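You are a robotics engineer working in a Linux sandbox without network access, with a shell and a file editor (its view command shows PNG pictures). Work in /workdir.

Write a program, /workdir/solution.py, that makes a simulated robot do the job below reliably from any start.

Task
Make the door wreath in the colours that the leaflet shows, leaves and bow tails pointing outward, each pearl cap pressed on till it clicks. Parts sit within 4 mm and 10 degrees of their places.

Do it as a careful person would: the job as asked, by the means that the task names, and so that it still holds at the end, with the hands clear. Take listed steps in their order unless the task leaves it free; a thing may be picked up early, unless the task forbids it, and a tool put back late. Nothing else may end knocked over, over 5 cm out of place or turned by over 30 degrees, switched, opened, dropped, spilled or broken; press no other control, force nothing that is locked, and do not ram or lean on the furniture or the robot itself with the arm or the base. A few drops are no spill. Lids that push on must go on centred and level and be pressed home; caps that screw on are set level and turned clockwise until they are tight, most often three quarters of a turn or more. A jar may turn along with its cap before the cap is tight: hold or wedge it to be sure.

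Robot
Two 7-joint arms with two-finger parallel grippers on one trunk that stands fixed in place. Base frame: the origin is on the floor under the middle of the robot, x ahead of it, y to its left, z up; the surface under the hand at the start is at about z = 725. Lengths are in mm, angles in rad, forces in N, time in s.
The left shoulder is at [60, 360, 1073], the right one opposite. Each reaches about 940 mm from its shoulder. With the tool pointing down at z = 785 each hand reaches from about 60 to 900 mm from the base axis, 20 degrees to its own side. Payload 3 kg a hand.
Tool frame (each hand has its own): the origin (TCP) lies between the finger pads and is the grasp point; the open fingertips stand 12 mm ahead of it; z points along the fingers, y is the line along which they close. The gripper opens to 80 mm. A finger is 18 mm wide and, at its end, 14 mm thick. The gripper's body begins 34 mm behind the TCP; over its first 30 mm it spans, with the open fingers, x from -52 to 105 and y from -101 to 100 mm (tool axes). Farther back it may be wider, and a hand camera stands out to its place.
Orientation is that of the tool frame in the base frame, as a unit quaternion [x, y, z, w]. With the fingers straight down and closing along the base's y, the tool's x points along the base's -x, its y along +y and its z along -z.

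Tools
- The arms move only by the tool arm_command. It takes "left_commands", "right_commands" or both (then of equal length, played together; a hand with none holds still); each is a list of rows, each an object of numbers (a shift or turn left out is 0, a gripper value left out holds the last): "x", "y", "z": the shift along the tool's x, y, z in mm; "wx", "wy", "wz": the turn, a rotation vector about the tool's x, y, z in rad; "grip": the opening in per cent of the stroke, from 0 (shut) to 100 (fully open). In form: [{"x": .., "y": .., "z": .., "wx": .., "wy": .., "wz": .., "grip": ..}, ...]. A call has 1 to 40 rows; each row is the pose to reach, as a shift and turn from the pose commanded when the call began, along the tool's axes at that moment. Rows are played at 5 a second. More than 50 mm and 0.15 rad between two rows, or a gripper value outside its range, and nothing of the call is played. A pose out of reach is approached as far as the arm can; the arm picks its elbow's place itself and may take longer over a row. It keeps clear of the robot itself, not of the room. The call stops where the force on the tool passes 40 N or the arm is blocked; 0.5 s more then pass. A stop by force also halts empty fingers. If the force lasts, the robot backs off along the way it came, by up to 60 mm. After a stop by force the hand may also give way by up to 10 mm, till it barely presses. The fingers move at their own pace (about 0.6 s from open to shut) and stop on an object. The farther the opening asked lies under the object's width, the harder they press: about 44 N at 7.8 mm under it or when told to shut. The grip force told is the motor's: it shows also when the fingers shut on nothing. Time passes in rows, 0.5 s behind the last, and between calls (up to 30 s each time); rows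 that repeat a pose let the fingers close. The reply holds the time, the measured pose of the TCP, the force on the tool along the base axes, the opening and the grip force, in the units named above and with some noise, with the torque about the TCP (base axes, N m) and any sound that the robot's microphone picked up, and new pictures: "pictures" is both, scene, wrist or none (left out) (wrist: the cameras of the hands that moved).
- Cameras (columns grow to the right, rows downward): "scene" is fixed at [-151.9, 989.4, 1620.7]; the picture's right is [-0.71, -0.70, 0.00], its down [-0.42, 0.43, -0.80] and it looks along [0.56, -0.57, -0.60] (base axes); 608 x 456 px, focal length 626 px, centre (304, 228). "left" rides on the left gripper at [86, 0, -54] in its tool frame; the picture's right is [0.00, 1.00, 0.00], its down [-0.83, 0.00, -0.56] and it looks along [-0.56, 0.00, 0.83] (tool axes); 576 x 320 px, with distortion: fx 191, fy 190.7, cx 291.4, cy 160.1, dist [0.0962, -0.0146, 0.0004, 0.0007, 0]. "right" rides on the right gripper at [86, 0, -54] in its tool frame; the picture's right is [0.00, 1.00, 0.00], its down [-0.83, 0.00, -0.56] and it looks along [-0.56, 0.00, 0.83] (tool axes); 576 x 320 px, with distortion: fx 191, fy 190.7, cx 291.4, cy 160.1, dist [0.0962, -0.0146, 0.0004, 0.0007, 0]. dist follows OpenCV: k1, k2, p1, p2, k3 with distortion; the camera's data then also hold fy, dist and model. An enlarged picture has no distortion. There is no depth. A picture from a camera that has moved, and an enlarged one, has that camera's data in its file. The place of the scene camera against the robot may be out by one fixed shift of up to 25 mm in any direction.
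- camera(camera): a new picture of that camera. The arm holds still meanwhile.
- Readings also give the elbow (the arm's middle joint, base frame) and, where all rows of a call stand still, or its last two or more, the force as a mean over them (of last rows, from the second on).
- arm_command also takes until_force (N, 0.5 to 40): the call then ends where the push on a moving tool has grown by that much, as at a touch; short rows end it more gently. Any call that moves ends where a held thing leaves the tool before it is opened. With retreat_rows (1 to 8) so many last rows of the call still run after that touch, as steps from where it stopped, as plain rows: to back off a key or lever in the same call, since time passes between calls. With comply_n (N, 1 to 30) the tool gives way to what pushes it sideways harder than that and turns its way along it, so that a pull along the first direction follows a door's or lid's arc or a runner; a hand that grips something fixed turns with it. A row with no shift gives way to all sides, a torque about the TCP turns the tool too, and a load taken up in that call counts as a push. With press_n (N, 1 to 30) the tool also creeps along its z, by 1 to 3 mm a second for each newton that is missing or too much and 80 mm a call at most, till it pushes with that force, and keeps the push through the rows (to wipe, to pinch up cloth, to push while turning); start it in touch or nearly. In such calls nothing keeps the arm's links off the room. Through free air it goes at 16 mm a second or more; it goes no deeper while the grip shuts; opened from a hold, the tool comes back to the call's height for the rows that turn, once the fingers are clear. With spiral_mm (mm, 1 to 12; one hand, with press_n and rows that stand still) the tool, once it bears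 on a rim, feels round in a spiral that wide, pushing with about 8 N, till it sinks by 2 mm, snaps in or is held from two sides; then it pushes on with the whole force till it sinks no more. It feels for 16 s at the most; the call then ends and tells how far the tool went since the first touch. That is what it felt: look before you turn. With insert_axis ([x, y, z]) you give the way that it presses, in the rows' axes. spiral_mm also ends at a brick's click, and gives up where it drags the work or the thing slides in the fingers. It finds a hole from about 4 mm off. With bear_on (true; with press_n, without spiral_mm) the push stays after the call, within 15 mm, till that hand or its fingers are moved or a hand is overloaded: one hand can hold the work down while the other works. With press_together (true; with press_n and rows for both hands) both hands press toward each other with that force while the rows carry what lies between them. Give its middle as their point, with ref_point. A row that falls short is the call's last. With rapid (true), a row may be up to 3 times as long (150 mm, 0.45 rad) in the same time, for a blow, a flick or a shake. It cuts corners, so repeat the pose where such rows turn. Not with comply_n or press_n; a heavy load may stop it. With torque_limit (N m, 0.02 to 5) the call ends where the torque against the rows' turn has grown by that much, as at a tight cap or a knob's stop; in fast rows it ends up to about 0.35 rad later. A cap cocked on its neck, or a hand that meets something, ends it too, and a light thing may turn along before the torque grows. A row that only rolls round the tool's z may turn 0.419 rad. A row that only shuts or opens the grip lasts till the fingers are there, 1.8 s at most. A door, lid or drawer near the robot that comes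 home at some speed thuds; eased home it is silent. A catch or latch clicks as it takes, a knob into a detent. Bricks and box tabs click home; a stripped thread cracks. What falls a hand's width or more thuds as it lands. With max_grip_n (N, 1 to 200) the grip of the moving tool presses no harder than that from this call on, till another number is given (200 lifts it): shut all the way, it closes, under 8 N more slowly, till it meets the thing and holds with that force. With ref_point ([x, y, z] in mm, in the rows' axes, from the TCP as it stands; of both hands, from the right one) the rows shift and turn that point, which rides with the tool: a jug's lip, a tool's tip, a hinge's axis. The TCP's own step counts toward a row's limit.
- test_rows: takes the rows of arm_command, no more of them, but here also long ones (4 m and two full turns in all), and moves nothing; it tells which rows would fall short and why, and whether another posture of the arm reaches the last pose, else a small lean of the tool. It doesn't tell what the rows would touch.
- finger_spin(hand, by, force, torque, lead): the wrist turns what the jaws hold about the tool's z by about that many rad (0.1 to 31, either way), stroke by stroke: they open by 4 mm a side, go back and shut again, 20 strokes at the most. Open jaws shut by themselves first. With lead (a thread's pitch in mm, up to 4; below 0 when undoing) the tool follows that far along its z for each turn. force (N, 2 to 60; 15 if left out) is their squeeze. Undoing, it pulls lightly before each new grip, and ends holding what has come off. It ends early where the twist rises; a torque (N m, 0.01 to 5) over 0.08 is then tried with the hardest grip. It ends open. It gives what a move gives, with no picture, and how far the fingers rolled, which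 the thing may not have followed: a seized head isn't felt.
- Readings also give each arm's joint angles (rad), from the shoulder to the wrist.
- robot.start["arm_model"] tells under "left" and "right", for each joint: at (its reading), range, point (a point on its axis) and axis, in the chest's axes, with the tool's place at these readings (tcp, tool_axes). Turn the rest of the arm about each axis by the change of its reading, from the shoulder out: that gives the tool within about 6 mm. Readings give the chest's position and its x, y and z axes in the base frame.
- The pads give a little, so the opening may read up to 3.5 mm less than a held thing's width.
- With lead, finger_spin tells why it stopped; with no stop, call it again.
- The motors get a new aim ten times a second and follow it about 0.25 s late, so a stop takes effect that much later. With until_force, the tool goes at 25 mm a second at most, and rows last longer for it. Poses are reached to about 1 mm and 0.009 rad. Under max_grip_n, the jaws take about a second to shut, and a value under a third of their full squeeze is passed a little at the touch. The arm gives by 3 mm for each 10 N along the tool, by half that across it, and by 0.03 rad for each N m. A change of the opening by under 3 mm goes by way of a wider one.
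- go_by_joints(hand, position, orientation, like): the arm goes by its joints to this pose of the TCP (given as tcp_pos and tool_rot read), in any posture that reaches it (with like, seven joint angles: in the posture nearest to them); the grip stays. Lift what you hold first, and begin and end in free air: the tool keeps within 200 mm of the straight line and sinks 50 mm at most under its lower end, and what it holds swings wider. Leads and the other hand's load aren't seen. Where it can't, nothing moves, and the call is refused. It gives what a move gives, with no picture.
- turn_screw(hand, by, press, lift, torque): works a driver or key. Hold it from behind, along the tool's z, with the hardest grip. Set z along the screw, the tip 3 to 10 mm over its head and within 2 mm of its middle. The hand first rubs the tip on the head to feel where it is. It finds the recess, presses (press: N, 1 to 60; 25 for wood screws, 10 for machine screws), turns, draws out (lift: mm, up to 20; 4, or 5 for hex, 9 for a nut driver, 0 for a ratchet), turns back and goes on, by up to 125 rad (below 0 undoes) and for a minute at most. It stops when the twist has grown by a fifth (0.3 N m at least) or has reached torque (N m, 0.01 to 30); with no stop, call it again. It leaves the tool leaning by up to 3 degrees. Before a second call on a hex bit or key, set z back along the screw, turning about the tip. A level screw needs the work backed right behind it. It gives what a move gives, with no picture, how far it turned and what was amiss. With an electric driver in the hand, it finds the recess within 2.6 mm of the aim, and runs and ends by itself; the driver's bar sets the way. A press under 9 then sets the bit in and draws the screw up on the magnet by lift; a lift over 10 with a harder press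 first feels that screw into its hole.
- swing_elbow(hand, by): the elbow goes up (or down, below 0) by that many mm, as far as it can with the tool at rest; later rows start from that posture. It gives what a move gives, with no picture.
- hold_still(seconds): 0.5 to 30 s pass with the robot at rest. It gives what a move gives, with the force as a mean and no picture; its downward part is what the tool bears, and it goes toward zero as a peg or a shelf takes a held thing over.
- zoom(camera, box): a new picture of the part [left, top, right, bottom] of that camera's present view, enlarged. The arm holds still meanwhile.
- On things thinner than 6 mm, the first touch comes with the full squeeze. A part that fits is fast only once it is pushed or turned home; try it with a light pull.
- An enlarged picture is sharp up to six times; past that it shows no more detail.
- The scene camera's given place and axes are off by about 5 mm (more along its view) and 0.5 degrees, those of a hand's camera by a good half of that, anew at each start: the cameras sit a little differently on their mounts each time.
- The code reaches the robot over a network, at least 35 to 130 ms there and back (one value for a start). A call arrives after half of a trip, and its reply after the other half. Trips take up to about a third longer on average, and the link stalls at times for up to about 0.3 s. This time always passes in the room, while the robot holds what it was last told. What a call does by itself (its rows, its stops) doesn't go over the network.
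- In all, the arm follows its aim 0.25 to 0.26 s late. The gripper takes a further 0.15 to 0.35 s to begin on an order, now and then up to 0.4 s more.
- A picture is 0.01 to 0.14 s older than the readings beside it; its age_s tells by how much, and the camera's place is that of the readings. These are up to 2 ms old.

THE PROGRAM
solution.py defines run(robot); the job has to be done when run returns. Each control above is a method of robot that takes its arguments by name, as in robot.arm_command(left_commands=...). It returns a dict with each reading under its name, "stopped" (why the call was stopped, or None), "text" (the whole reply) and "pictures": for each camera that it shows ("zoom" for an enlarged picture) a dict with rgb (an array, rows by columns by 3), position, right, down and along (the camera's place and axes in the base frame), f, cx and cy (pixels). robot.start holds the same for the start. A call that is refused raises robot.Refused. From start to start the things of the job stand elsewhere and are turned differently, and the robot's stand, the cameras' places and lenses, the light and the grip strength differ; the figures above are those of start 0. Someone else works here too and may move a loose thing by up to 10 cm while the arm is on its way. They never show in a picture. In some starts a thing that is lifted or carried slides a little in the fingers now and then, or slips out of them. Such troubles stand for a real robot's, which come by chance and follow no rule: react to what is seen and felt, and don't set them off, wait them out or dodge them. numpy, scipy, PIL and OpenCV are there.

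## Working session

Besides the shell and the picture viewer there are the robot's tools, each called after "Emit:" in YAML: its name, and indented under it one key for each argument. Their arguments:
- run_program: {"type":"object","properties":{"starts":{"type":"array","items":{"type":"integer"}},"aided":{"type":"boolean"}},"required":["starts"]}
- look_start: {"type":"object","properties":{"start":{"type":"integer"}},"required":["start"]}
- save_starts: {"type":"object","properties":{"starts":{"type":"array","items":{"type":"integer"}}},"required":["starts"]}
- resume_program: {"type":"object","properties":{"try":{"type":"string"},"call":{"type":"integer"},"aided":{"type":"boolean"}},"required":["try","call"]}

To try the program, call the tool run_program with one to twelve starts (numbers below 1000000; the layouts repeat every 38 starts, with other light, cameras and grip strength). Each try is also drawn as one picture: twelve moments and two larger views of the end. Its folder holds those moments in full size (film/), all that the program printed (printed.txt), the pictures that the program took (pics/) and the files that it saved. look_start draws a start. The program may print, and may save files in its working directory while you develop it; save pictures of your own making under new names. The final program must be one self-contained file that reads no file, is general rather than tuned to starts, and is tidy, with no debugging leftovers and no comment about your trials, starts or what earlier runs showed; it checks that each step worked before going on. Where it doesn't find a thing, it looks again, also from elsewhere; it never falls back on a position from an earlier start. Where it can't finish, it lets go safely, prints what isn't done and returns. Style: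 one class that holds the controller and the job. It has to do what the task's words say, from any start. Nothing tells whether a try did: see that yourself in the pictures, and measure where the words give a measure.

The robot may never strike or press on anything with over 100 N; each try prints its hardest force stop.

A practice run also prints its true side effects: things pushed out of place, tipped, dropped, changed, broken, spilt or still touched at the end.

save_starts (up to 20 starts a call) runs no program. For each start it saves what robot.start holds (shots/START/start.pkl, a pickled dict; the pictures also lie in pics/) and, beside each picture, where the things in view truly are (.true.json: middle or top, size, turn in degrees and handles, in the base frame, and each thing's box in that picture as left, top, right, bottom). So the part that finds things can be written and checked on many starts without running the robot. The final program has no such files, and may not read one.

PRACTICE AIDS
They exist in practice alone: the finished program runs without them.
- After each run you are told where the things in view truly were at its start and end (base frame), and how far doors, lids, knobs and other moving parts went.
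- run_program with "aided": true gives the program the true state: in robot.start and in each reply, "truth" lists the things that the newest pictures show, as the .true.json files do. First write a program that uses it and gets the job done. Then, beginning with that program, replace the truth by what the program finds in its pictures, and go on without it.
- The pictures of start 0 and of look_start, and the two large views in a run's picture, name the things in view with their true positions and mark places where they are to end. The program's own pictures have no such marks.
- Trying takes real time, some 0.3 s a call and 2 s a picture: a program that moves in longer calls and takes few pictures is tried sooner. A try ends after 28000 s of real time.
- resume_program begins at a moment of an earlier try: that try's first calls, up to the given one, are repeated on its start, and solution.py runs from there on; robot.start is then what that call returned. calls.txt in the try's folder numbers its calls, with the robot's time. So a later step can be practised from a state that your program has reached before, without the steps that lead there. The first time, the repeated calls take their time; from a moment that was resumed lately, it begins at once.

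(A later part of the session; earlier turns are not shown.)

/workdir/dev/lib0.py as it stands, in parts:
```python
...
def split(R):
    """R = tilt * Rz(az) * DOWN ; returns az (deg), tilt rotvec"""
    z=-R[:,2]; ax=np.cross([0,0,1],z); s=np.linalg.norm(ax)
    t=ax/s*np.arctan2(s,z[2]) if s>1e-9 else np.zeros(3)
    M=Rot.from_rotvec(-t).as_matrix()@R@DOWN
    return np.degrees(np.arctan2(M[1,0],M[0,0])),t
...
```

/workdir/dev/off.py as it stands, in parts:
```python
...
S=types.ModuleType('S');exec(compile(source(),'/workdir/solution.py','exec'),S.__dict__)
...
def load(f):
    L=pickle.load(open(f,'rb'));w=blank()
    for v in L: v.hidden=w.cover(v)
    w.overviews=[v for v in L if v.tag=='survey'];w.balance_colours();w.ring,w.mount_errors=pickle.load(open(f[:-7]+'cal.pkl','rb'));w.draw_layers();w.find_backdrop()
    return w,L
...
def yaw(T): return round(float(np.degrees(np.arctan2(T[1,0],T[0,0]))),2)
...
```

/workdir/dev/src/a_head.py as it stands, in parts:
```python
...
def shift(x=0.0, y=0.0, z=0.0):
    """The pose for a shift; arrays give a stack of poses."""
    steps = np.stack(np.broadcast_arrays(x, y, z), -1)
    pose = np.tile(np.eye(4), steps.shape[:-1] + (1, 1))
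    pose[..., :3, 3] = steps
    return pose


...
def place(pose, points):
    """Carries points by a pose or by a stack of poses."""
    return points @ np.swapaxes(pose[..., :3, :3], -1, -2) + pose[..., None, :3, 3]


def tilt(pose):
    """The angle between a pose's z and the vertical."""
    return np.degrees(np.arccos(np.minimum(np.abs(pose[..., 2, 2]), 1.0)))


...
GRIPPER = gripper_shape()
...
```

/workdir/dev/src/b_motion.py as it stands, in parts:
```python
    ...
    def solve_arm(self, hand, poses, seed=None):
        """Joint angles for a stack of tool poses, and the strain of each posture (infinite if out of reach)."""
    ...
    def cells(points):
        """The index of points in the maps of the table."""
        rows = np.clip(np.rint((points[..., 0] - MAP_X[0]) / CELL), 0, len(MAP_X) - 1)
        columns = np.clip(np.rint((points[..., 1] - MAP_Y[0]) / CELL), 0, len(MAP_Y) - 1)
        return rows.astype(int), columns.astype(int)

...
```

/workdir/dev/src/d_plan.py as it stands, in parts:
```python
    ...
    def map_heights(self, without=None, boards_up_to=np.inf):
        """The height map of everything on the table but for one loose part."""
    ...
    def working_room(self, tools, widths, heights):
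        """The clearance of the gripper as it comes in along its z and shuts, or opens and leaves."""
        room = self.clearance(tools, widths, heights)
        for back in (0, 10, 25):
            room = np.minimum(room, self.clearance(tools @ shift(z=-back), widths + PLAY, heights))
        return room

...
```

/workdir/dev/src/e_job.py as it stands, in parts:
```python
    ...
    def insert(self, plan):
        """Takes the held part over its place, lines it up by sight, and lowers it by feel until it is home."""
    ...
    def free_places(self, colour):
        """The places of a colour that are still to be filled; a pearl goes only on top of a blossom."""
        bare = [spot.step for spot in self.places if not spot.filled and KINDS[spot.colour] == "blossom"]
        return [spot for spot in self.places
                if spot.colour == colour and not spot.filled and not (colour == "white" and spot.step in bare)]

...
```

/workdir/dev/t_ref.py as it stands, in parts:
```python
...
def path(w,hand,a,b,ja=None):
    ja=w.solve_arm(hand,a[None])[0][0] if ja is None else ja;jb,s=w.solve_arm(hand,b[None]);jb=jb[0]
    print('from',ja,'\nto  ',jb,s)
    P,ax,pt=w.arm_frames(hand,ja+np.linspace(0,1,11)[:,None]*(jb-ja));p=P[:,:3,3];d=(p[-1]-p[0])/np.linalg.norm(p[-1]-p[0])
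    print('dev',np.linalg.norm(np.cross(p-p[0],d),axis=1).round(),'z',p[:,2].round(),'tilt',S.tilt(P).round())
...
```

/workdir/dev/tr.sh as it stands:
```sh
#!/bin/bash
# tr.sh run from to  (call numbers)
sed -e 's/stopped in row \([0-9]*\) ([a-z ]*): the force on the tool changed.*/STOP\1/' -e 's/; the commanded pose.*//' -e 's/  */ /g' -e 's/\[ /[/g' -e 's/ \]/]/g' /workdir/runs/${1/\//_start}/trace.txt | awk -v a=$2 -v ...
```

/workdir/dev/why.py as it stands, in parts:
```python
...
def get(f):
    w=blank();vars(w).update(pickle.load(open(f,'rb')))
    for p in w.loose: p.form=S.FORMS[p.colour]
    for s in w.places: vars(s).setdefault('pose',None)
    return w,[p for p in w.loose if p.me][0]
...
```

```bash
cd /workdir && grep -B2 -A1 REFUSED runs/014_start{48,51,61,75}/trace.txt -h | cut -c1-200; grep -h "PLAN #451" runs/014_start75/trace.txt; ls runs/014_start48/; sed -n 660,668p runs/014_start48/calls.txt; python - <<'E'
import pickle,numpy as np
s=pickle.load(open('/workdir/shots/0/start.pkl','rb'));np.set_printoptions(precision=2,suppress=True)
for h in('left','right'):
    m=s['arm_model'][h];print(h,np.array(m['range']).tolist());print(np.array(m['point']).round())
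E
```

```text
  fit 136 check_place q1.00 [ 0.3 -0.8  0.8 -0.  -0.  -0. ] 
-- #665 white pearl True clock 1088 cpu 98
  #666 go_by_joints REFUSED it found no way there; nothing moved
  #668 go_by_joints REFUSED it found no way there; nothing moved
TROUBLE #668 white pearl: no clear way for the left arm ['move_a_part', 'locate', 'look', 'travel']
--
  #680 <genexpr>/set_opening l [391.2 -24.3 748.7] F [-0.4  0.6  2.9] w 15.1 
  #681 pick/slide l [390.9 -24.1 792.3] F [ 0.1  0.3 -0.7] w 14.6 
  #682 go_by_joints REFUSED it found no way there; nothing moved
  #683 travel/swing l [386.1 -34.4 804.9] F [-1.7  0.2  0.4] w 0.1 stopped (left hand): the held thing left the tool; the commanded pose is now the measured one
--
  #331 <genexpr>/set_opening l [456.4 253.4 747.9] F [-0.1  1.3  6.4] w 14.0 
  #332 pick/slide l [455.6 254.8 790.4] F [0.2 0.7 0.7] w 13.2 
  #333 go_by_joints REFUSED it found no way there; nothing moved
  #334 travel/swing l [569.7 351.2 987. ] F [-0.6  0.4 -0.4] w 13.2 
--
  #352 <genexpr>/set_opening l [431.1 280.6 741.9] F [ 0.4 -0.2  0.2] w 22.6 
  #353 pick/slide l [430.6 280.6 786.8] F [-0.3 -0.7  0.3] w 22.6 
  #354 go_by_joints REFUSED it found no way there; nothing moved
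  #355 travel/swing l [570.1 355.6 986.7] F [ 0.7 -0.7  0.5] w 22.5 
--
  #192 <genexpr>/set_opening r [ 859.6 -297.2  746. ] F [ 0.9  0.5 -0.4] w 13.2 
  #193 pick/slide r [ 860.5 -297.6  790.6] F [0.6 0.3 0.6] w 13.2 
  #194 go_by_joints REFUSED it found no way there; nothing moved
  #195 travel/swing r [ 566.8 -302.2  986.8] F [0.1 0.6 0. ] w 13.2 
--
  #458 pick/slide l [660.5 460.1 795. ] F [-0.4 -0.6 -0.1] w 51.4 
  #459 travel/swing l [344.  153.2 860.6] F [-0.3  0.4  0. ] w 51.4 
  #460 go_by_joints REFUSED it found no way there; nothing moved
  #461 travel/swing l [416.7  -4.7 986.5] F [0.9 0.4 0.4] w 51.4 
  #462 travel/swing l [344.4 154.2 860.4] F [-0.8  0.8  0.8] w 51.4 
  #463 go_by_joints REFUSED it found no way there; nothing moved
TROUBLE #463 purple blossom: no clear way for the left arm ['move_a_part', 'carry', 'insert', 'travel']
--
  #481 pick/slide l [642.  561.4 795.3] F [0.7 0.1 0. ] w 51.3 
  #482 travel/swing l [343.6 153.8 860.6] F [-0.1  0.  -0.3] w 51.3 
  #483 go_by_joints REFUSED it found no way there; nothing moved
  #484 travel/swing l [417.6  -3.3 987.3] F [-0.3 -0.8 -0.2] w 51.3 
PLAN #451 purple left to -6 cost 0.4 w 52 tilt 0/0 grasp [-0.  0. 17.] y150 t180 target [334.5 142.  738.8] y115 t0
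calls.txt
film
film.png
fits
pics
printed.txt
solution.py
trace.txt
660 1082.3 s hold_still
661 1083.4 s arm_command
662 1084.8 s arm_command
663 1086.9 s arm_command
664 1088.0 s hold_still
665 1088.0 s zoom
666 1089.9 s go_by_joints
667 1092.1 s go_by_joints
668 1093.1 s hold_still
left [[-2.86234, 2.86234], [-1.72788, 1.72788], [-2.86234, 2.86234], [0.10472, 3.03687], [-2.86234, 2.86234], [-0.57596, 3.12414], [-3.64774, 2.07694]]
[[ 60. 360.   0.]
 [ 60. 360.   0.]
 [ 81. 357. 315.]
 [161. 337. 310.]
 [515. 252. 162.]
 [515. 252. 162.]
 [601. 231.  55.]]
right [[-2.86234, 2.86234], [-1.72788, 1.72788], [-2.86234, 2.86234], [0.10472, 3.03687], [-2.86234, 2.86234], [-0.57596, 3.12414], [-3.64774, 2.07694]]
[[  60. -360.    0.]
 [  60. -360.    0.]
 [  18. -367.  313.]
 [  97. -346.  324.]
 [ 415. -268.  107.]
 [ 415. -268.  107.]
 [ 500. -247.    0.]]
```

```bash
cd /workdir && dev/tr.sh 014/75 476 500 170; dev/tr.sh 014/48 665 690 200
```

```text
 #479 pick/slide l [641.1 561.7 749.9] F [0.4 -0.1 1.] w 63.5 
 #480 <genexpr>/set_opening l [641.1 561.7 750.] F [0.2 0.1 0.3] w 51.2 
 #481 pick/slide l [642. 561.4 795.3] F [0.7 0.1 0.] w 51.3 
 #482 travel/swing l [343.6 153.8 860.6] F [-0.1 0. -0.3] w 51.3 
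 #483 go_by_joints REFUSED it found no way there; nothing moved
 #484 travel/swing l [417.6 -3.3 987.3] F [-0.3 -0.8 -0.2] w 51.3 
 #485 travel/swing l [334.3 142. 790.1] F [-0.8 0.5 -0.5] w 51.3 
 fit 82 measure_held q0.89 [0.3 -0.1 -0.7 -0.9 1.6 0.6] truth-fit [0.9 1.3 0.2] y84.0 t1
 fit 83 follow_ring q0.75 [0.4 -0.6 -0. 0. 0. -0.3] 
 #490 insert/slide l [334.5 142.1 776.3] F [0.3 -0.3 -0.4] w 51.5 
 #491 insert/slide l [333.7 142.1 755.9] F [-0.9 -0.5 -0.1] w 51.5 STOP20
 #492 let_go/set_opening l [333.7 142.1 755.8] F [0.2 0. 1.1] w 61.7 
 #493 withdraw/slide l [333.4 140.6 800.8] F [-0.2 0.4 -0.8] w 61.7 
 fit 84 follow_ring q0.81 [-0.3 -0. -0. 0. -0. 0.1] 
 fit 85 check_place q0.77 [1. 0.2 0.8 -1.1 -0.6 -0.6] truth-fit [0.4 0.1 0.1] y85.0 t0
-- #495 purple blossom True clock 807 cpu 62
 fit 86 locate purple [659.4 460.5 740.6] q0.93 [659.5 460.7 733.1] y-42 t0 low 733.1 truth-fit [0.2 0.3 0.5] y48.0 t0
-- #665 white pearl True clock 1088 cpu 98
 #666 go_by_joints REFUSED it found no way there; nothing moved
 #668 go_by_joints REFUSED it found no way there; nothing moved
TROUBLE #668 white pearl: no clear way for the left arm ['move_a_part', 'locate', 'look', 'travel']
-- #668 white pearl False clock 1090 cpu 98
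 fit 137 locate white [406.5 -40.6 736.5] q0.80 [402.1 -32.3 739.8] y145 t127 low 725.4 
PLAN #674 white left to RELAY cost 15.9 w 18 tilt 17/50 grasp [14.5 0. 6.5] y0 t70 target [404. -46.9 731.5] y-90 t60
 #675 pick/set_opening l [390.5 -43.4 804.1] F [0.2 -0.1 0.7] w 30.9 
 fit 138 pick q0.83 [-0.4 0.1 0.4 -0. -0. -0.] 
 fit 139 pick q1.00 [0. -0. 0.2 -0.1 -0. 0.] 
 #679 pick/slide l [390.9 -24.3 746.9] F [-0.6 1. 0.4] w 30.9 
 #680 <genexpr>/set_opening l [391.2 -24.3 748.7] F [-0.4 0.6 2.9] w 15.1 
 #681 pick/slide l [390.9 -24.1 792.3] F [0.1 0.3 -0.7] w 14.6 
 #682 go_by_joints REFUSED it found no way there; nothing moved
 #683 travel/swing l [386.1 -34.4 804.9] F [-1.7 0.2 0.4] w 0.1 stopped (left hand): the held thing left the tool
 #685 lose_hold/set_opening l [386.6 -33.2 803.6] F [0.2 -0.1 0.3] w 14.8 
 #686 lose_hold/slide l [386.8 -33.4 848.3] F [-0.5 -0.1 0.] w 14.8 
TROUBLE #686 white pearl: it slipped in the fingers ['move_a_part', 'carry', 'put_down', 'travel', 'swing', 'call', 'lose_hold']
-- #686 white pearl False clock 1119 cpu 104
```

```bash
cd /workdir && dev/tr.sh 014/51 96 520 200 | grep -E "locate|PLAN|TROUBLE|genexpr" | sed -e 's/<genexpr>.set_opening//' -e 's/ truth-fit/ T/' | cut -c1-175
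```

```text
PLAN #102 green left to RELAY cost 13.1 w 13 tilt 22/56 grasp [8.7 -1.9 25.3] y-123 t111 target [631.8 36.6 736.8] y-120 t25
 #110  l [613.6 -102.7 741.7] F [0.2 -0.3 -0.2] w 13.0 
 fit 8 locate green [644.5 30.2 738.3] q0.96 [631.5 38.3 734.2] y175 t91 low 725.1 T [0.3 0.3 0.6] y177.0 t90
PLAN #123 green left to RELAY cost 10.7 w 14 tilt 30/58 grasp [8.4 -0.6 22.6] y-138 t118 target [456.8 73.9 737.] y-149 t22
 #129  l [629.6 61.4 742.4] F [0.5 0. 1.8] w 12.8 
 fit 11 locate green [463.9 61.5 739.8] q0.97 [458.9 76.4 734.3] y140 t91 low 725.6 T [0.6 -0.2 0.2] y142.0 t90
PLAN #142 green left to RELAY cost 14.3 w 21 tilt 22/47 grasp [8.2 0.3 12.7] y-106 t108 target [451.6 56. 736.3] y-69 t30
 #148  l [464.9 87. 742.2] F [0.5 -0.7 2.1] w 20.4 
 fit 14 locate green [463.2 61.4 738.9] q0.96 [445. 60.6 734.1] y-150 t91 low 725.0 T [-0. 0.3 0.6] y-149.0 t90
PLAN #162 green left to RELAY cost 13.6 w 14 tilt 10/58 grasp [10.4 1. 19.2] y-110 t99 target [455.8 73.2 737.] y-147 t31
 #168  l [433.2 76.1 747.] F [-0.2 0.6 5.5] w 13.7 
 fit 17 locate green [464.2 61.7 739.3] q0.98 [458.8 78.7 733.8] y140 t91 low 725.1 T [-0.3 -0.4 0.6] y142.0 t90
PLAN #181 green left to RELAY cost 15.1 w 19 tilt 10/49 grasp [10.7 1.7 10.] y-87 t98 target [451.6 56.3 736.] y-74 t37
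 #187  l [463.9 87.7 745.2] F [-0.1 1. 0.4] w 21.5 
 fit 20 locate green [464.1 62.4 739.2] q0.98 [446. 62.9 734.2] y-162 t91 low 725.2 T [0. 0.7 0.5] y-160.0 t90
PLAN #201 green left to RELAY cost 14.1 w 14 tilt 22/56 grasp [8.9 -2.9 23.8] y-115 t109 target [632. 37. 736.9] y-122 t25
 #207  l [432.7 83.8 742.1] F [0.4 0.7 0.4] w 0.2 
TROUBLE #209 green leaf: the grip is 0 mm wide ['move_a_part', 'carry', 'pick']
 fit 23 locate green [444.3 -95.1 737.] q0.96 [453.7 -109.6 736.5] y32 t22 low 724.7 T [-0.7 0.4 -0.] y33.0 t23
PLAN #216 green left to -1 cost 0.4 w 14 tilt 17/5 grasp [-0. -0.8 18.1] y90 t175 target [553.9 74.3 750.4] y64 t0
 #223  l [450.2 -103.1 754.2] F [-0.2 0.7 -0.1] w 13.2 
 fit 30 locate green [638.5 -253.4 737.] q0.99 [635. -243.3 742.] y-92 t89 low 733.4 T [0.1 0.1 0.3] y-90.0 t90
PLAN #242 green right to RELAY cost 23.9 w 50 tilt 10/40 grasp [-4.8 18.6 1.4] y24 t101 target [634.8 23.7 736.2] y-26 t40
TROUBLE #249 green leaf: the fingers met something on the way in ['move_a_part', 'carry', 'pick']
 fit 33 locate green [825. -291.5 737.] q0.98 [835.9 -291.6 737.6] y83 t27 low 726.8 T [-1. 0.1 -0.5] y84.0 t28
PLAN #255 green right to 3 cost 1.5 w 14 tilt 28/5 grasp [-0. -1. 20.6] y90 t175 target [622.1 -66.4 750.4] y167 t0
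 #261  r [836.3 -301.1 755.8] F [-0.4 -0.6 0.] w 13.1 
 fit 40 locate green [646.7 -376.6 737.] q0.90 [660.2 -363.2 745.3] y128 t23 low 733.2 T [-0. 0.5 -0.5] y128.0 t23
PLAN #280 green right to 5 cost 0.5 w 14 tilt 18/5 grasp [-0. -0.8 18.1] y90 t175 target [706.6 -47.1 750.4] y-141 t0
 #286  r [654.9 -367.3 761.3] F [-0.6 0.3 0.9] w 13.5 
 fit 47 locate green [769.8 -445.2 737.] q0.99 [751.1 -445. 734.3] y32 t90 low 725.5 T [0.7 0.1 0.2] y32.0 t90
PLAN #304 green right to RELAY cost 19.5 w 51 tilt 10/50 grasp [-4.2 19.6 8.7] y-158 t80 target [438.9 255.1 735.4] y23 t51
 #310  r [771.1 -443. 743.4] F [-0.6 0.1 0.] w 51.6 
 fit 50 locate green [439.5 268.5 741.8] q0.94 [444.9 255. 734.7] y93 t90 low 725.9 T [-0.2 0.9 -0.2] y93.0 t90
PLAN #325 green left to RELAY cost 18.8 w 20 tilt 10/49 grasp [-10.4 1.7 10.7] y-125 t82 target [438.3 281. 735.3] y-147 t51
 #331  l [456.4 253.4 747.9] F [-0.1 1.3 6.4] w 14.0 
 fit 53 locate green [440.6 268.1 742.5] q0.97 [441.5 274.7 734.2] y-111 t90 low 725.4 T [-0.7 -0.1 0.3] y-111.0 t90
PLAN #345 green left to RELAY cost 11.7 w 21 tilt 45/34 grasp [-8. 1. 12.1] y133 t126 target [427.6 274.2 737.6] y-115 t25
 #352  l [431.1 280.6 741.9] F [0.4 -0.2 0.2] w 22.6 
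 fit 56 locate green [440. 268.2 738.9] q0.97 [430.9 275.8 736.5] y-117 t22 low 724.7 T [0.2 -0.1 -0.] y-117.0 t23
PLAN #366 green left to -5 cost 0.5 w 14 tilt 17/5 grasp [-0. -0.8 18.1] y-90 t175 target [706.2 109.5 750.4] y-39 t0
 #372  l [436.6 273.3 754.] F [-0.7 0. 0.9] w 13.0 
 fit 63 locate green [455.9 71.8 738.3] q0.97 [477.5 70.2 732.1] y-165 t91 low 724.9 T [0.5 -0.3 0.] y-165.0 t90
PLAN #390 green left to RELAY cost 16.8 w 14 tilt 22/62 grasp [-1.8 9.5 24.5] y-112 t111 target [476.1 42.9 736.7] y125 t7
 #397  l [472.4 94.7 741.2] F [-0.4 0.4 0.1] w 13.4 
 fit 66 locate green [465.7 36.2 744.8] q0.95 [468.4 41.8 736.7] y126 t22 low 724.9 T [-0.8 0.1 -0.1] y126.0 t23
PLAN #410 green right to 1 cost 0.4 w 14 tilt 17/5 grasp [-0. -0.8 18.1] y90 t175 target [553.8 -12.2 750.4] y116 t0
 #417  r [463. 38. 753.9] F [0.5 -0.3 0.5] w 13.2 
 fit 73 locate green [630. -255.5 746.4] q0.95 [635. -243.2 741.9] y-88 t91 low 733.3 T [0.1 -1. 0.5] y-90.0 t90
PLAN #436 green right to RELAY cost 24.8 w 29 tilt 10/10 grasp [-10.6 2. 3.3] y59 t94 target [642.2 43.1 733.6] y-58 t91
 #443  r [631. -241.4 753.2] F [-0.6 -0.2 -0.1] w 29.6 
 fit 76 locate green [644.3 30.4 738.2] q0.98 [642.8 43.2 734.5] y-59 t90 low 725.5 T [0.7 0.1 0.2] y-59.0 t90
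PLAN #456 green left to RELAY cost 13.4 w 14 tilt 10/58 grasp [-10.4 0.7 19.7] y-64 t100 target [479.7 36.3 737.4] y86 t31
 #463  l [623.6 34.9 747.1] F [-0.8 1.2 5.5] w 13.2 
 fit 79 locate green [466.1 37.2 740.8] q0.97 [485. 38.4 734.1] y157 t91 low 725.2 T [-0.8 0.1 0.5] y156.0 t90
PLAN #476 green right to RELAY cost 18.7 w 20 tilt 10/49 grasp [-10.5 1.5 11.4] y-129 t81 target [466.5 24.7 735.1] y27 t54
 #483  r [491.4 48.9 747.2] F [-0.2 0.7 5.4] w 13.7 
 fit 82 locate green [466.1 37.9 741.8] q0.90 [463. 28.8 734.6] y69 t90 low 725.7 T [0.2 0.6 -0.] y68.0 t90
PLAN #496 green right to RELAY cost 17.7 w 28 tilt 30/50 grasp [-6.5 4.9 1.8] y-73 t107 target [653.7 37.9 756.] y116 t55
 #502  r [466.1 30.1 742.3] F [-0.1 -0.7 2.] w 28.7 
 fit 85 locate green [643.9 29.5 750.4] q0.98 [662.4 39.5 736.7] y127 t22 low 724.9 T [-0.1 -0.3 -0.3] y127.0 t23
PLAN #516 green right to -3 cost 0.5 w 14 tilt 17/5 grasp [-0. -0.8 18.1] y-90 t175 target [622.2 128.3 750.4] y13 t0
```

```bash
cd /workdir && dev/tr.sh 014/48 430 790 200 | grep -E "locate|PLAN|TROUBLE|genexpr" | sed -e 's/<genexpr>.set_opening//' -e 's/ truth-fit/ T/' | cut -c1-165; cat dev/ov.py
```

```text
 fit 96 locate white [695.4 285.2 737.] q0.85 [693.5 290.6 739.6] y-67 t129 low 725.0 
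PLAN #441 white left to RELAY cost 14.0 w 18 tilt 49/30 grasp [13.8 -0. 9.9] y-0 t100 target [411.3 -43.1 730.7] y-30 t50
 #448  l [699.6 275.2 744.1] F [1.3 0.3 0.9] w 16.4 
 fit 99 locate white [405.6 -40.1 736.9] q0.83 [391.5 -45.4 739.6] y121 t130 low 724.8 
PLAN #461 white right to RELAY cost 14.4 w 18 tilt 30/50 grasp [14.5 0. 9.] y0 t80 target [409.1 -45.3 730.7] y-60 t50
 #470  r [383.1 -31.7 745.2] F [-0.1 -0.5 0.5] w 17.0 
 fit 102 locate white [406. -39.9 736.8] q0.11 [400.3 -29.1 720.1] y37 t0 low 720.1 
 fit 103 locate white [406. -39.9 736.8] q0.11 [407.5 -28. 725.6] y124 t0 low 725.6 
 fit 104 locate white [406. -39.9 736.8] q0.11 [403.2 -30.8 722.9] y-43 t0 low 722.9 
TROUBLE #487 white pearl: it isn't where it was ['move_a_part']
 fit 106 locate white [400.6 -12.1 737.] q0.94 [404.5 -7.3 739.9] y-138 t129 low 725.1 
PLAN #540 white left to RELAY cost 14.0 w 18 tilt 49/30 grasp [11. -0. 5.4] y-0 t100 target [411.3 -43.1 730.7] y-30 t50
 #547  l [395.6 -14.8 744.4] F [0. 0.3 0.8] w 17.2 
 fit 109 locate white [736.5 254.4 737.] q1.00 [736.6 253.7 725.5] y-63 t0 low 725.5 
PLAN #561 white left to 4 cost 0.2 w 18 tilt 0/0 grasp [-0. -0. 18.] y-150 t180 target [465. 231.2 749.9] y-35 t0
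 #567  l [737.8 252.8 743.] F [-0.1 0.4 -0.3] w 17.2 
 fit 116 locate white [400.2 409.7 737.] q1.00 [400.2 410.1 725.6] y-50 t0 low 725.6 T [-0.1 0.1 -0.6] y162.0 t0
PLAN #589 white left to -2 cost 0.6 w 18 tilt 0/0 grasp [0. -0. 18.] y-0 t180 target [585. 77.9 749.9] y-129 t0
 #595  l [400.5 409.1 743.1] F [0. 0.7 0.] w 17.0 
 fit 123 locate white [812.8 334.4 737.] q1.00 [812.9 335.1 725.6] y-118 t0 low 725.6 
PLAN #617 white left to 2 cost 0.3 w 18 tilt 0/0 grasp [0. -0. 18.] y-60 t180 target [552. 231. 749.9] y154 t0
 #623  l [812.2 334.8 743.8] F [-0.4 -0.3 0.9] w 17.3 
 fit 130 locate white [741.7 574.6 737.] q1.00 [739.9 575.3 733.5] y-177 t0 low 733.5 
PLAN #644 white left to -6 cost 0.3 w 18 tilt 0/0 grasp [0. -0. 18.] y-60 t180 target [428.7 79.1 749.9] y128 t0
 #650  l [739.3 575.6 751.2] F [0.3 -0.4 0.4] w 16.8 
TROUBLE #668 white pearl: no clear way for the left arm ['move_a_part', 'locate', 'look', 'travel']
 fit 137 locate white [406.5 -40.6 736.5] q0.80 [402.1 -32.3 739.8] y145 t127 low 725.4 
PLAN #674 white left to RELAY cost 15.9 w 18 tilt 17/50 grasp [14.5 0. 6.5] y0 t70 target [404. -46.9 731.5] y-90 t60
 #680  l [391.2 -24.3 748.7] F [-0.4 0.6 2.9] w 15.1 
TROUBLE #686 white pearl: it slipped in the fingers ['move_a_part', 'carry', 'put_down', 'travel', 'swing', 'call', 'lose_hold']
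 fit 141 locate white [452.5 -29.6 737.] q0.95 [458.5 -29.6 732.8] y-4 t79 low 724.6 
PLAN #738 white left to RELAY cost 5.4 w 18 tilt 34/45 grasp [9.9 0. 17.4] y180 t135 target [404. -40. 725.] y-60 t0
 #746  l [442.9 -28.8 745.3] F [-0.4 0.4 -0.3] w 16.4 
 fit 144 locate white [403.9 -40.5 733.9] q1.00 [403.6 -40.6 725.4] y-81 t0 low 725.4 
PLAN #760 white right to 6 cost 0.3 w 18 tilt 0/0 grasp [0. -0. 18.] y-60 t180 target [409.6 164. 749.9] y-104 t0
 #767  r [403.8 -41.2 743.5] F [1.1 0. -0.2] w 16.9 
 fit 151 locate red [914.4 -199. 737.] q0.91 [904.3 -209.5 737.1] y-17 t1 low 725.0 T [0. -0.1 -0.1] y163.0 t0
PLAN #789 red right to 0 cost 3.7 w 16 tilt 20/20 grasp [-7.3 0. 20.] y-0 t160 target [604.7 160.6 750.8] y-78 t0
import sys,glob,cv2,numpy as np
# ov.py run:12,13 run:4 ...
ims=[]
for a in sys.argv[1:]:
    r,ks=a.split(':');r=r.replace('/','_start')
    for k in ks.split(','):
        f=glob.glob('/workdir/runs/%s/fits/%03d_*.jpg'%(r,int(k)))[0];im=cv2.imread(f)
        for i in range(0,im.shape[1],576):
            s=im[:,i:i+576].copy();cv2.putText(s,r[4:].replace('start','s')+' '+f.split('/')[-1][:-4],(4,16),0,.55,(0,255,255),1);ims.append(s)
while len(ims)%3: ims.append(ims[0]*0)
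cv2.imwrite('/workdir/dev/m1.png',np.vstack([np.hstack(ims[i:i+3]) for i in range(0,len(ims),3)]))
```

```bash
cd /workdir && dev/tr.sh 014/60 715 775 200 | cut -c1-170; ls runs/014_start60/fits/*plan* | sed -n 1,8p; f=$(ls runs/014_start60/fits/*plan* | tail -1); OMP_NUM_THREADS=1 python dev/why.py $f | grep -E "std|red"
```

```text
 #715 pick/set_opening l [646.3 412.5 805.1] F [-0.3 0.1 -0.3] w 30.6 
 fit 140 pick q1.00 [-0. -0.1 0.2 0. -0. 0.] 
 fit 141 pick q1.00 [-0.1 0. 0.2 0. -0. 0.] 
 #719 pick/slide l [626.7 410.4 751.4] F [0.2 0.2 0.] w 30.6 
 #720 <genexpr>/set_opening l [626.7 410.4 751.6] F [0.5 0. -0.1] w 17.1 
 #721 pick/slide l [625.9 410.2 796.] F [-0.3 0.5 0.1] w 17.1 
 #722 travel/swing l [566.6 22.3 803.2] F [-0.1 0.1 0.1] w 17.1 
 fit 142 measure_held q0.83 [-0.2 0.1 0.1 -0.1 0. -0.] 
 fit 143 follow_ring q0.86 [0.7 0.8 0. 0. -0. 0.1] 
 #727 insert/slide l [567.3 20.2 777.6] F [-0.5 -0.7 0.3] w 17.1 
 #728 insert/slide l [567.9 21.4 769.4] F [0.3 -0.5 -0.1] w 17.1 STOP11
 #729 insert/push l [567.8 21.2 767.7] F [-4.4 3.5 13.] w 17.1 heard: snap
 dt 2.5 ["left joints allow a turn about the tool's z of: [2.618, -4.189]"]
 #730 push/settle l [567.8 21.2 767.7] F [-4.6 3.6 13.] w 17.1 
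 #731 push/slide l [567.7 21.3 767.7] F [-0.3 -1.2 3.8] w 17.1 
 #732 let_go/set_opening l [567.7 21.3 767.7] F [0.1 -0.4 -0.2] w 27.6 
 #733 withdraw/slide l [566.9 22.3 810.8] F [-0.2 0.3 -0.1] w 27.6 
 fit 144 follow_ring q0.87 [-0. 0. 0. 0. 0. 0.1] 
 fit 145 check_place q1.00 [1.1 -0.2 0.7 0. 0. 0.] 
-- #735 white pearl True clock 1178 cpu 97
 #736 make_room/set_opening r [400.2 -309.9 1020.1] F [-0.3 -1. -0.4] w 0.0 
 #739 make_room/slide r [599.7 63.7 742.4] F [-0.1 -0.3 -0.1] w 0.0 
 #740 make_room/slide r [578.3 64.2 743.4] F [2.2 0. 1.2] w 0.0 
 #741 make_room/slide r [583.1 63.9 741.1] F [1. -0.1 0.2] w 0.0 
 #742 withdraw/slide r [583.3 64.9 787.1] F [0.8 -0.3 -0.4] w 0.0 
 fit 146 follow_ring q0.82 [0.7 2.7 0. 0. -0. -0.3] 
 fit 147 locate red [733.8 -265.1 737.] q0.65 [726.2 -284. 746.5] y-13 t2 low 734.3 truth-fit [0.2 -0. -1.] y167.0 t0
PLAN #756 red right to RELAY cost 4.3 w 16 tilt 2/0 grasp [-0. 0. 16.8] y180 t180 target [465. -39.2 737.] y30 t0
 #757 pick/set_opening r [750.4 -262.7 805.1] F [-0.7 0.2 0.1] w 28.1 
 fit 148 pick q0.67 [-0.3 -0.1 -0.9 1. 1. -0.3] truth-fit [0.4 0. -0.4] y167.0 t0
 fit 149 pick q0.92 [0.2 -0.1 -0.4 0. -0.1 -0.1] truth-fit [0.2 0.2 -0.] y167.0 t0
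 #761 pick/slide r [725.8 -283.5 762.4] F [-0.1 0.2 0.] w 28.1 
 #762 <genexpr>/set_opening r [725.8 -283.4 762.6] F [-0.1 -0.1 0.5] w 15.4 
 #763 pick/slide r [726.3 -284.1 807.3] F [-0.5 -1. 0.3] w 15.4 
 #764 travel/swing r [465. -38.8 799.5] F [0.6 0.1 -0.4] w 15.4 
 #765 put_down/slide r [465.8 -39.8 760.9] F [0.1 0.3 -0.1] w 15.4 
 #766 put_down/slide r [465.5 -38.7 754.7] F [0.6 0.5 -0.8] w 15.4 STOP8
 #767 let_go/set_opening r [465.5 -38.7 754.7] F [0.9 -0.1 0.2] w 25.6 
 #768 withdraw/slide r [465.4 -39.2 800.1] F [0.3 -0.1 0.5] w 25.6 
-- #768 red bow True clock 1254 cpu 105
 fit 150 locate red [462.6 -33.4 742.9] q0.77 [465.6 -39.4 737.1] y30 t1 low 725.1 truth-fit [-0.4 0.3 -0.1] y-150.0 t0
PLAN #774 red left to RELAY cost 4.3 w 16 tilt 1/0 grasp [-0. 0. 16.8] y180 t180 target [465. -39.2 737.] y30 t0
 #775 pick/set_opening l [400.1 490.2 1020.1] F [0.4 -0.2 -0.6] w 27.6 
 fit 151 pick q0.79 [-0.1 0.2 -0.1 -0.1 -0.3 -0.1] truth-fit [-0.3 0.1 -0.1] y-150.0 t0
 fit 152 pick q0.99 [-0.5 0. 0.6 0. -0.1 -0.] truth-fit [0.2 0.4 -0.7] y-150.0 t0
runs/014_start60/fits/125_plan.pkl
runs/014_start60/fits/147_plan.pkl
runs/014_start60/fits/150_plan.pkl
runs/014_start60/fits/153_plan.pkl
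runs/014_start60/fits/156_plan.pkl
runs/014_start60/fits/159_plan.pkl
runs/014_start60/fits/162_plan.pkl
runs/014_start60/fits/165_plan.pkl
red [461.36 -32.49 742.23] tilt 1.0 yaw 0.44 setbacks 1
left std 440 clear 355 reach 429 both 355 bestroom [20.85 20.85 20.84 20.84] picks [0.   0.   0.01] relay 4.3 seat None
right std 440 clear 355 reach 415 both 347 bestroom [20.85 20.85 20.84 20.84] picks [0.   0.   0.01] relay 4.3 seat None
```

```bash
cd /workdir && cat > dev/t_bow.py <<'E'
import sys;sys.path.insert(0,'dev')
from why import *
w,p=get(sys.argv[1]);spot=w.free_places('red')[0];H=w.map_heights(p)
print('ring',w.ring[:3,3],yaw(w.ring),'leaflet',w.leaflet[:3,3],yaw(w.leaflet));o=p.form.grasps;k=np.flatnonzero(S.tilt(o.poses)<31)
tools=w.ring@spot.seat@o.poses[k];room=w.working_room(tools,o.widths[k],H);r2=w.working_room(tools,o.widths[k],w.surroundings)
for i in np.argsort(-room)[:6].tolist()+np.argsort(-r2+(S.tilt(tools)>11)*99)[:4].tolist():
    best=(99,)
    for back,wd in((0,15.9),(0,27.9),(10,27.9),(25,27.9)):
        pts=S.place(tools[i]@S.shift(z=-back),S.GRIPPER.points+wd*S.GRIPPER.travel);r=pts[:,2]-H[w.cells(pts)]-S.GRIPPER.margins;a=r.argmin()
        best=min(best,(r[a],back,tuple(S.GRIPPER.points[a].round()),tuple(S.place(np.linalg.inv(w.ring@spot.seat),pts[a][None])[0].round())))
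    print('tilt %.0f yaw %.0f'%(S.tilt(tools[i]),yaw(tools[i])),o.poses[k[i],:3,3],room[i].round(1),r2[i].round(1),best[1],np.array(best[2]),np.array(best[3]),[w.solve_arm(h,tools[i][None])[1] for h in S.HANDS])
E
OMP_NUM_THREADS=1 python dev/t_bow.py runs/014_start60/fits/150_plan.pkl
```

```text
ring [645.23  62.7  725.  ] -90.64 leaflet [806.73 112.39 725.  ] 0.73
tilt 10 yaw 89 [-3.65  0.   22.64] -3.0 0.5 0 [  0. 100. -34.] [  2. 100.  56.] [array([0.]), array([0.71])]
tilt 10 yaw -91 [-3.65  0.   22.64] -3.0 0.5 0 [   0. -100.  -34.] [  2. 100.  56.] [array([0.55]), array([0.1])]
tilt 5 yaw 89 [-4.84  0.   22.27] -3.1 0.4 0 [  0. 100. -34.] [ -2. 100.  56.] [array([0.]), array([inf])]
tilt 5 yaw -91 [-4.84  0.   22.27] -3.1 0.4 0 [   0. -100.  -34.] [ -2. 100.  56.] [array([0.41]), array([0.51])]
tilt 5 yaw 89 [-1.86  0.   22.01] -3.3 0.2 0 [  0. 100. -34.] [  1. 100.  56.] [array([0.]), array([1.28])]
tilt 5 yaw -91 [-1.86  0.   22.01] -3.3 0.2 0 [   0. -100.  -34.] [  1. 100.  56.] [array([0.42]), array([0.38])]
tilt 10 yaw 89 [-3.65  0.   22.64] -3.0 0.5 0 [  0. 100. -34.] [  2. 100.  56.] [array([0.]), array([0.71])]
tilt 10 yaw -91 [-3.65  0.   22.64] -3.0 0.5 0 [   0. -100.  -34.] [  2. 100.  56.] [array([0.55]), array([0.1])]
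tilt 5 yaw 89 [-4.84  0.   22.27] -3.1 0.4 0 [  0. 100. -34.] [ -2. 100.  56.] [array([0.]), array([inf])]
tilt 5 yaw -91 [-4.84  0.   22.27] -3.1 0.4 0 [   0. -100.  -34.] [ -2. 100.  56.] [array([0.41]), array([0.51])]
```

```bash
cd /workdir && python dev/ov.py 014/48:174 014/52:155,174 014/60:223,229 014/75:164 014/52:96,98,99
```

```text
(no output)
```

View /workdir/dev/m1.png

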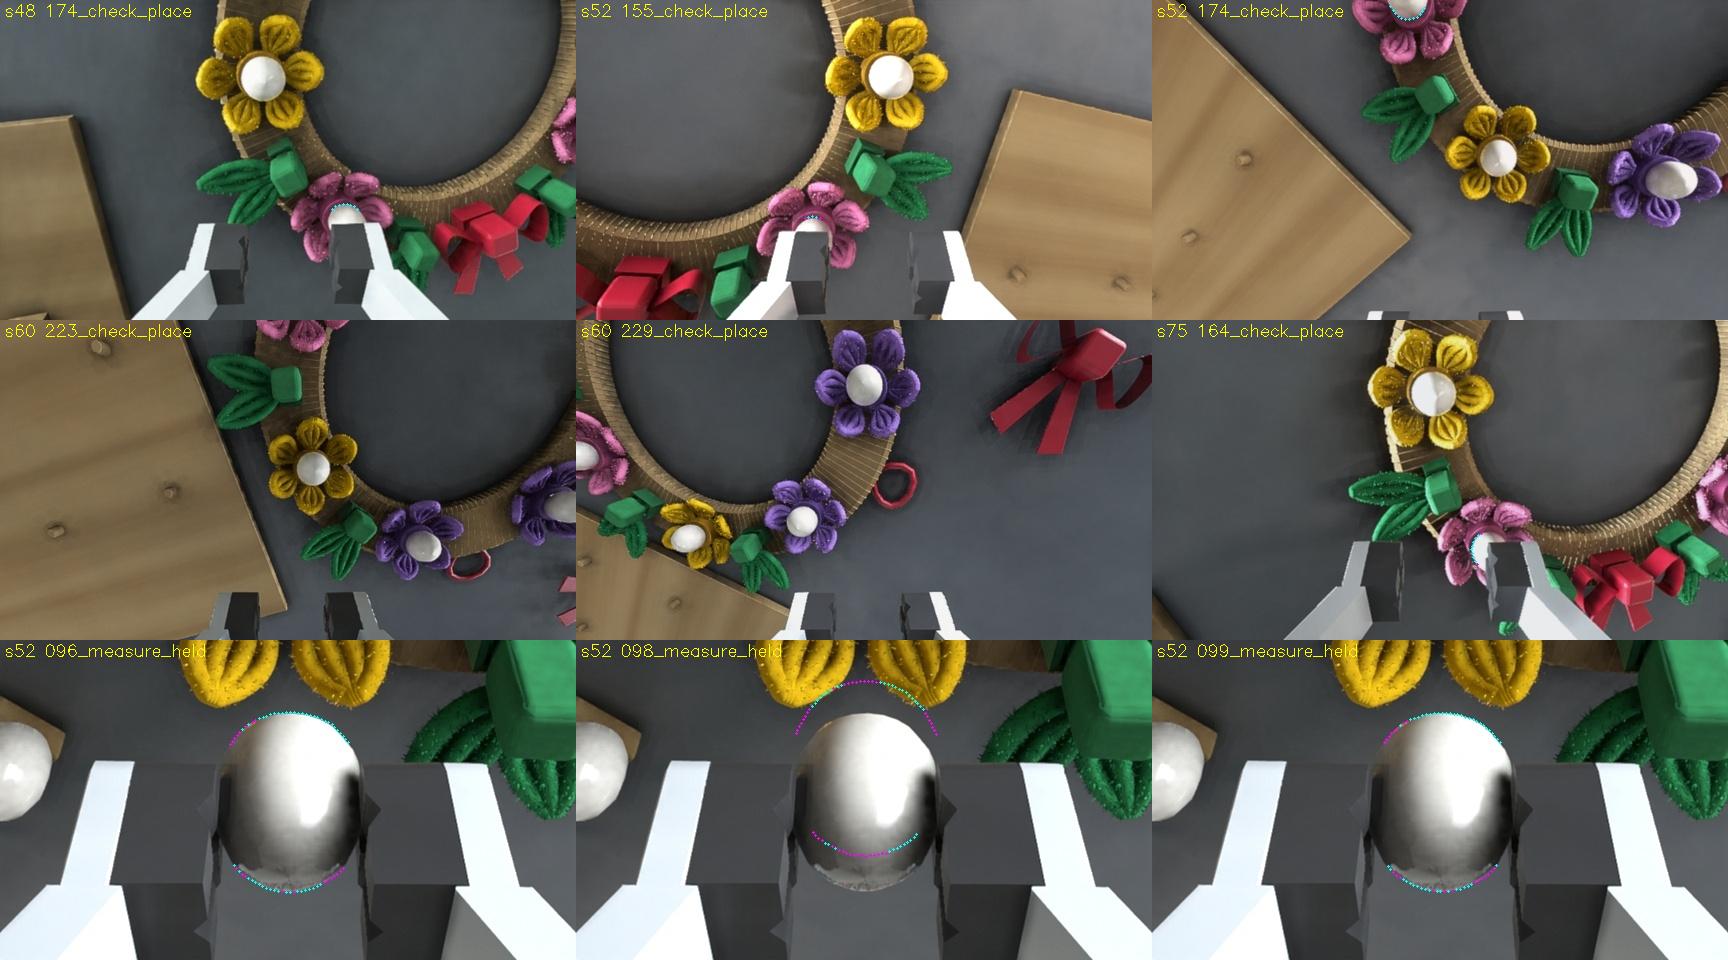

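```bash
cd /workdir && dev/tr.sh 014/46 308 324 190;  dev/tr.sh 014/46 404 436 190 | grep -v "^--"; echo; dev/tr.sh 014/44 407 428 190; python dev/ov.py 014/46:64,65 014/44:54
```

```text
PLAN #314 yellow left to 4 cost 1.2 w 52 tilt 5/5 grasp [-0.7 -0.4 23.] y-150 t175 target [645.8 2.5 738.8] y-165 t0
 #315 pick/set_opening l [822.9 313.8 799.8] F [-0.6 0.4 0.5] w 63.3 
 fit 63 pick q0.95 [0. -0. 0.2 -0.1 0.1 0.] truth-fit [-0.3 0.2 0.2] y1.0 t0
 fit 64 pick q0.95 [0.3 0.2 -0.3 0.1 -0.2 -0.] truth-fit [-0.5 0.5 0.5] y1.0 t0
 #319 pick/slide l [853.4 320.9 749.2] F [-0.2 -1. -0.3] w 63.3 
 #320 <genexpr>/set_opening l [853.5 320.9 749.7] F [0. 0.8 0.3] w 0.0 
 #321 let_go/set_opening l [853.6 320.9 749.5] F [0. -0.6 0.5] w 61.6 
 #322 withdraw/slide l [851.5 324.4 794.3] F [0.4 0. -0.5] w 61.6 
TROUBLE #322 yellow blossom: the grip is 0 mm wide ['move_a_part', 'carry', 'pick']
-- #322 yellow blossom False clock 556 cpu 44
 fit 65 locate yellow [575.2 616.6 737.] q0.85 [574.6 615.5 725.1] y-3 t2 low 724.8 truth-fit [-0.6 -0.8 0.5] y-153.0 t0
PLAN #410 yellow left to -4 cost 2.5 w 52 tilt 5/5 grasp [0.9 -0.5 26.] y-30 t175 target [638.5 197.5 738.8] y-131 t0
 #411 pick/set_opening l [872.5 333.6 830.6] F [-0.8 0.2 -0.3] w 63.2 
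 fit 77 pick q0.94 [-0. 0. 0. -0.2 -0. 0.] truth-fit [-0.1 0.5 0.2] y6.0 t0
 fit 78 pick q0.95 [-0.3 0.2 -0.3 -0. 0.1 0.1] truth-fit [-0.4 0.5 0.6] y6.0 t0
 #415 pick/slide l [873. 332.8 751.4] F [-0.1 -0.3 -0.3] w 63.2 
 #416 <genexpr>/set_opening l [873. 332.8 751.3] F [1.6 -0.2 0.] w 0.6 
 #417 let_go/set_opening l [873. 333.3 751.4] F [0. -0.1 -0.1] w 61.2 
 #418 withdraw/slide l [869.7 332.7 796.3] F [-0.6 0.6 -0.1] w 61.2 
TROUBLE #418 yellow blossom: the grip is 1 mm wide ['move_a_part', 'carry', 'pick']
 fit 79 locate yellow [874.1 333.8 733.3] q0.92 [872.7 336.9 725.7] y-85 t1 low 725.6 truth-fit [0.2 0.2 -0.1] y5.0 t0
PLAN #425 yellow left to -4 cost 3.4 w 52 tilt 11/10 grasp [-1.8 -1. 25.8] y30 t170 target [638.5 197.5 738.8] y169 t0
 #426 pick/set_opening l [872.4 333.7 803.5] F [-0.7 0.8 0.4] w 63.1 
 fit 80 pick q0.92 [-0. 0. -0.1 0. -0.2 -0.] truth-fit [0.2 0.2 -0.] y5.0 t0
 fit 81 pick q0.95 [-0.4 -0.1 -0.7 -0.1 0.1 -0.] truth-fit [0.3 -0.2 0.7] y5.0 t0
 #431 pick/slide l [871.3 338.9 751.7] F [-0.1 -0.1 -0.5] w 63.1 
 #432 <genexpr>/set_opening l [871.3 338.8 751.7] F [1. -0.3 -0.1] w 0.2 
 #433 let_go/set_opening l [871.2 338.8 751.7] F [-0.7 0.4 -0.9] w 62.0 
 #434 withdraw/slide l [866.3 345.7 795.] F [-0.7 -0.2 0.] w 62.0 
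TROUBLE #434 yellow blossom: the grip is 0 mm wide ['move_a_part', 'carry', 'pick']
 fit 82 locate yellow [643.5 773.2 737.] q0.00
 fit 83 locate yellow [643.5 773.2 737.] q0.00
 fit 84 locate yellow [643.5 773.2 737.] q0.00

-- #407 pink blossom True clock 665 cpu 56
 fit 62 locate pink [840. 533.5 737.] q0.85 [832.8 532.9 731.2] y101 t22 low 725.9 truth-fit [0.2 -0.5 -0.1] y-172.0 t23
PLAN #413 pink left to -2 cost 2.0 w 52 tilt 9/25 grasp [0. 2.5 19.4] y90 t155 target [538.8 -8.8 738.8] y-99 t0
 #414 pick/set_opening l [812.8 516.4 825.8] F [0.1 0.3 -0.5] w 63.7 
 fit 63 pick q0.86 [0. 0. -0. 0.1 -0.1 0.1] truth-fit [0.2 -0.5 -0.1] y-172.0 t23
 fit 64 pick q0.91 [0. 0.3 0.1 0.1 -0. 0.2] truth-fit [0.4 -0.5 -0.3] y-172.0 t23
 #418 pick/slide l [837. 536. 749.9] F [0. -0.1 0.] w 63.7 
 #419 <genexpr>/set_opening l [837.1 535.7 749.6] F [-0.3 0.1 -0.6] w 40.3 
 #420 let_go/set_opening l [837.2 535.7 750.1] F [-0.8 -0.3 -0.1] w 61.1 
 #421 withdraw/slide l [831.7 540.5 794.] F [0.1 0.1 0.8] w 61.1 
TROUBLE #421 pink blossom: the grip is 40 mm wide ['move_a_part', 'carry', 'pick']
-- #421 pink blossom False clock 690 cpu 57
 fit 65 locate pink [835.3 534.5 738.6] q0.82 [830.4 525.7 731.9] y-141 t25 low 725.7 truth-fit [-0.5 -0.2 0.3] y-174.0 t26
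PLAN #427 pink left to -2 cost 6.0 w 52 tilt 3/25 grasp [2.2 -1.3 19.4] y-30 t155 target [538.8 -8.8 738.8] y21 t0
 #428 pick/set_opening l [833.2 534.1 808.9] F [0. -0.5 1.1] w 63.1 
 fit 66 pick q0.84 [-0. 0. -0.1 -0. 0.1 -0.1] truth-fit [-0.4 -0.2 0.4] y-174.0 t26
 fit 67 pick q0.93 [0.3 -0.1 0.1 -0.1 0. -0.1] truth-fit [-0.2 -0.1 0.2] y-174.0 t26
```

```bash
cd /workdir && cat > dev/stat.py <<'E'
import re,glob,sys,collections,numpy as np
# outcome by grasp depth/tilt/side
kind=sys.argv[1];H={'blossom':14,'leaf':9.1,'pearl':7.5,'bow':8.8}[kind];cols={'blossom':'pink|yellow|purple','leaf':'green','pearl':'white','bow':'red'}[kind]
st=collections.defaultdict(collections.Counter)
for d in sorted(sum([glob.glob('/workdir/runs/%s_*'%r) for r in sys.argv[2:]],[])):
    cur=None
    for l in open(d+'/trace.txt'):
        m=re.match(r'PLAN #\d+ (%s) \w+ to (-?\d+) .* grasp \[([^\]]*)\] y(\S+) t(\d+)'%cols,l)
        if m:
            p=np.array(m[3].split(),float);t=np.radians(180-int(m[5]));r=np.hypot(*p[:2]);dist=np.hypot(r,p[2]-H)
            cands=[(abs(np.hypot(12-dp,s)-dist)+min(abs(H+(12-dp)*np.cos(t)+k*s*np.sin(t)-p[2]) for k in(-1,1)),dp,s) for dp in {'blossom':(9,6,4.5,3,0),'leaf':(5.5,3,.5),'pearl':(1.5,4.5,-2),'bow':(4,1.5,-1)}[kind] for s in {'blossom':[0],'leaf':(0,3,6,9),'pearl':(0,4),'bow':(0,3,6)}[kind]]
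            cur=(min(cands)[1:],int(np.degrees(t)+5)//10*10);res='ok'
        elif l.startswith('TROUBLE') and cur: res=re.sub(r'\d+','',l.split(':')[1].split('[')[0]).strip()[:22]+'@'+d[14:].replace('_start','/')
        elif l.startswith('--') and cur: st[cur][res]+=1;cur=None
for k in sorted(st): print(k,dict(st[k]))
E
for k in blossom leaf pearl bow; do echo $k; python dev/stat.py $k 013 014; done | cut -c1-230
```

```text
blossom
((0, 0), 10) {'the grip is  mm wide@014/46': 2, "it isn't where it was@014/60": 1}
((3, 0), 10) {'the grip is  mm wide@014/46': 1, 'ok': 1}
((6, 0), 10) {"the ring isn't where i@013/19": 1, 'ok': 7}
((6, 0), 20) {'ok': 3}
((6, 0), 30) {'the grip is  mm wide@014/44': 1, 'ok': 2, 'it slipped in the fing@014/60': 1}
((9, 0), 0) {'ok': 67, 'no clear way for the l@013/3': 1, 'it found no way there;@013/33': 1, "it isn't where it was@014/60": 1, 'the fingers met someth@014/63': 1, 'the fingers met someth@014/68': 1, 'no clear way for the l@014/7
((9, 0), 10) {'ok': 3}
leaf
((0.5, 0), 10) {'ok': 1}
((0.5, 9), 10) {'ok': 4}
((0.5, 9), 20) {'ok': 2, 'the fingers met someth@014/58': 1}
((0.5, 9), 30) {'ok': 2}
((3, 0), 10) {'ok': 53, 'no clear way for the l@014/42': 1, 'it slipped in the fing@014/44': 1, 'no clear way for the l@014/58': 1}
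((3, 0), 20) {'ok': 7}
((3, 0), 30) {'ok': 4}
((3, 3), 20) {'ok': 2}
((5.5, 0), 10) {'ok': 9, "the ring isn't where i@013/3": 2, 'it slipped out of the @013/33': 1, "it doesn't seem to be @013/33": 1}
((5.5, 3), 10) {'ok': 1}
pearl
((-2, 0), 10) {'ok': 1}
((-2, 0), 30) {'ok': 1}
((1.5, 0), 0) {'ok': 75, 'it slipped in the fing@014/44': 1, 'it slipped in the fing@014/60': 1, "it isn't where it was@014/61": 1, "it doesn't seem to be @014/61": 1, "it isn't where it was@014/63": 1}
((1.5, 0), 10) {'ok': 4}
((1.5, 4), 10) {'ok': 1}
bow
((-1, 3), 20) {'ok': 1}
((4, 0), 0) {'ok': 10, 'no clear way for the l@014/52': 1}
((4, 0), 10) {'ok': 1}
((4, 0), 20) {'ok': 1}
```

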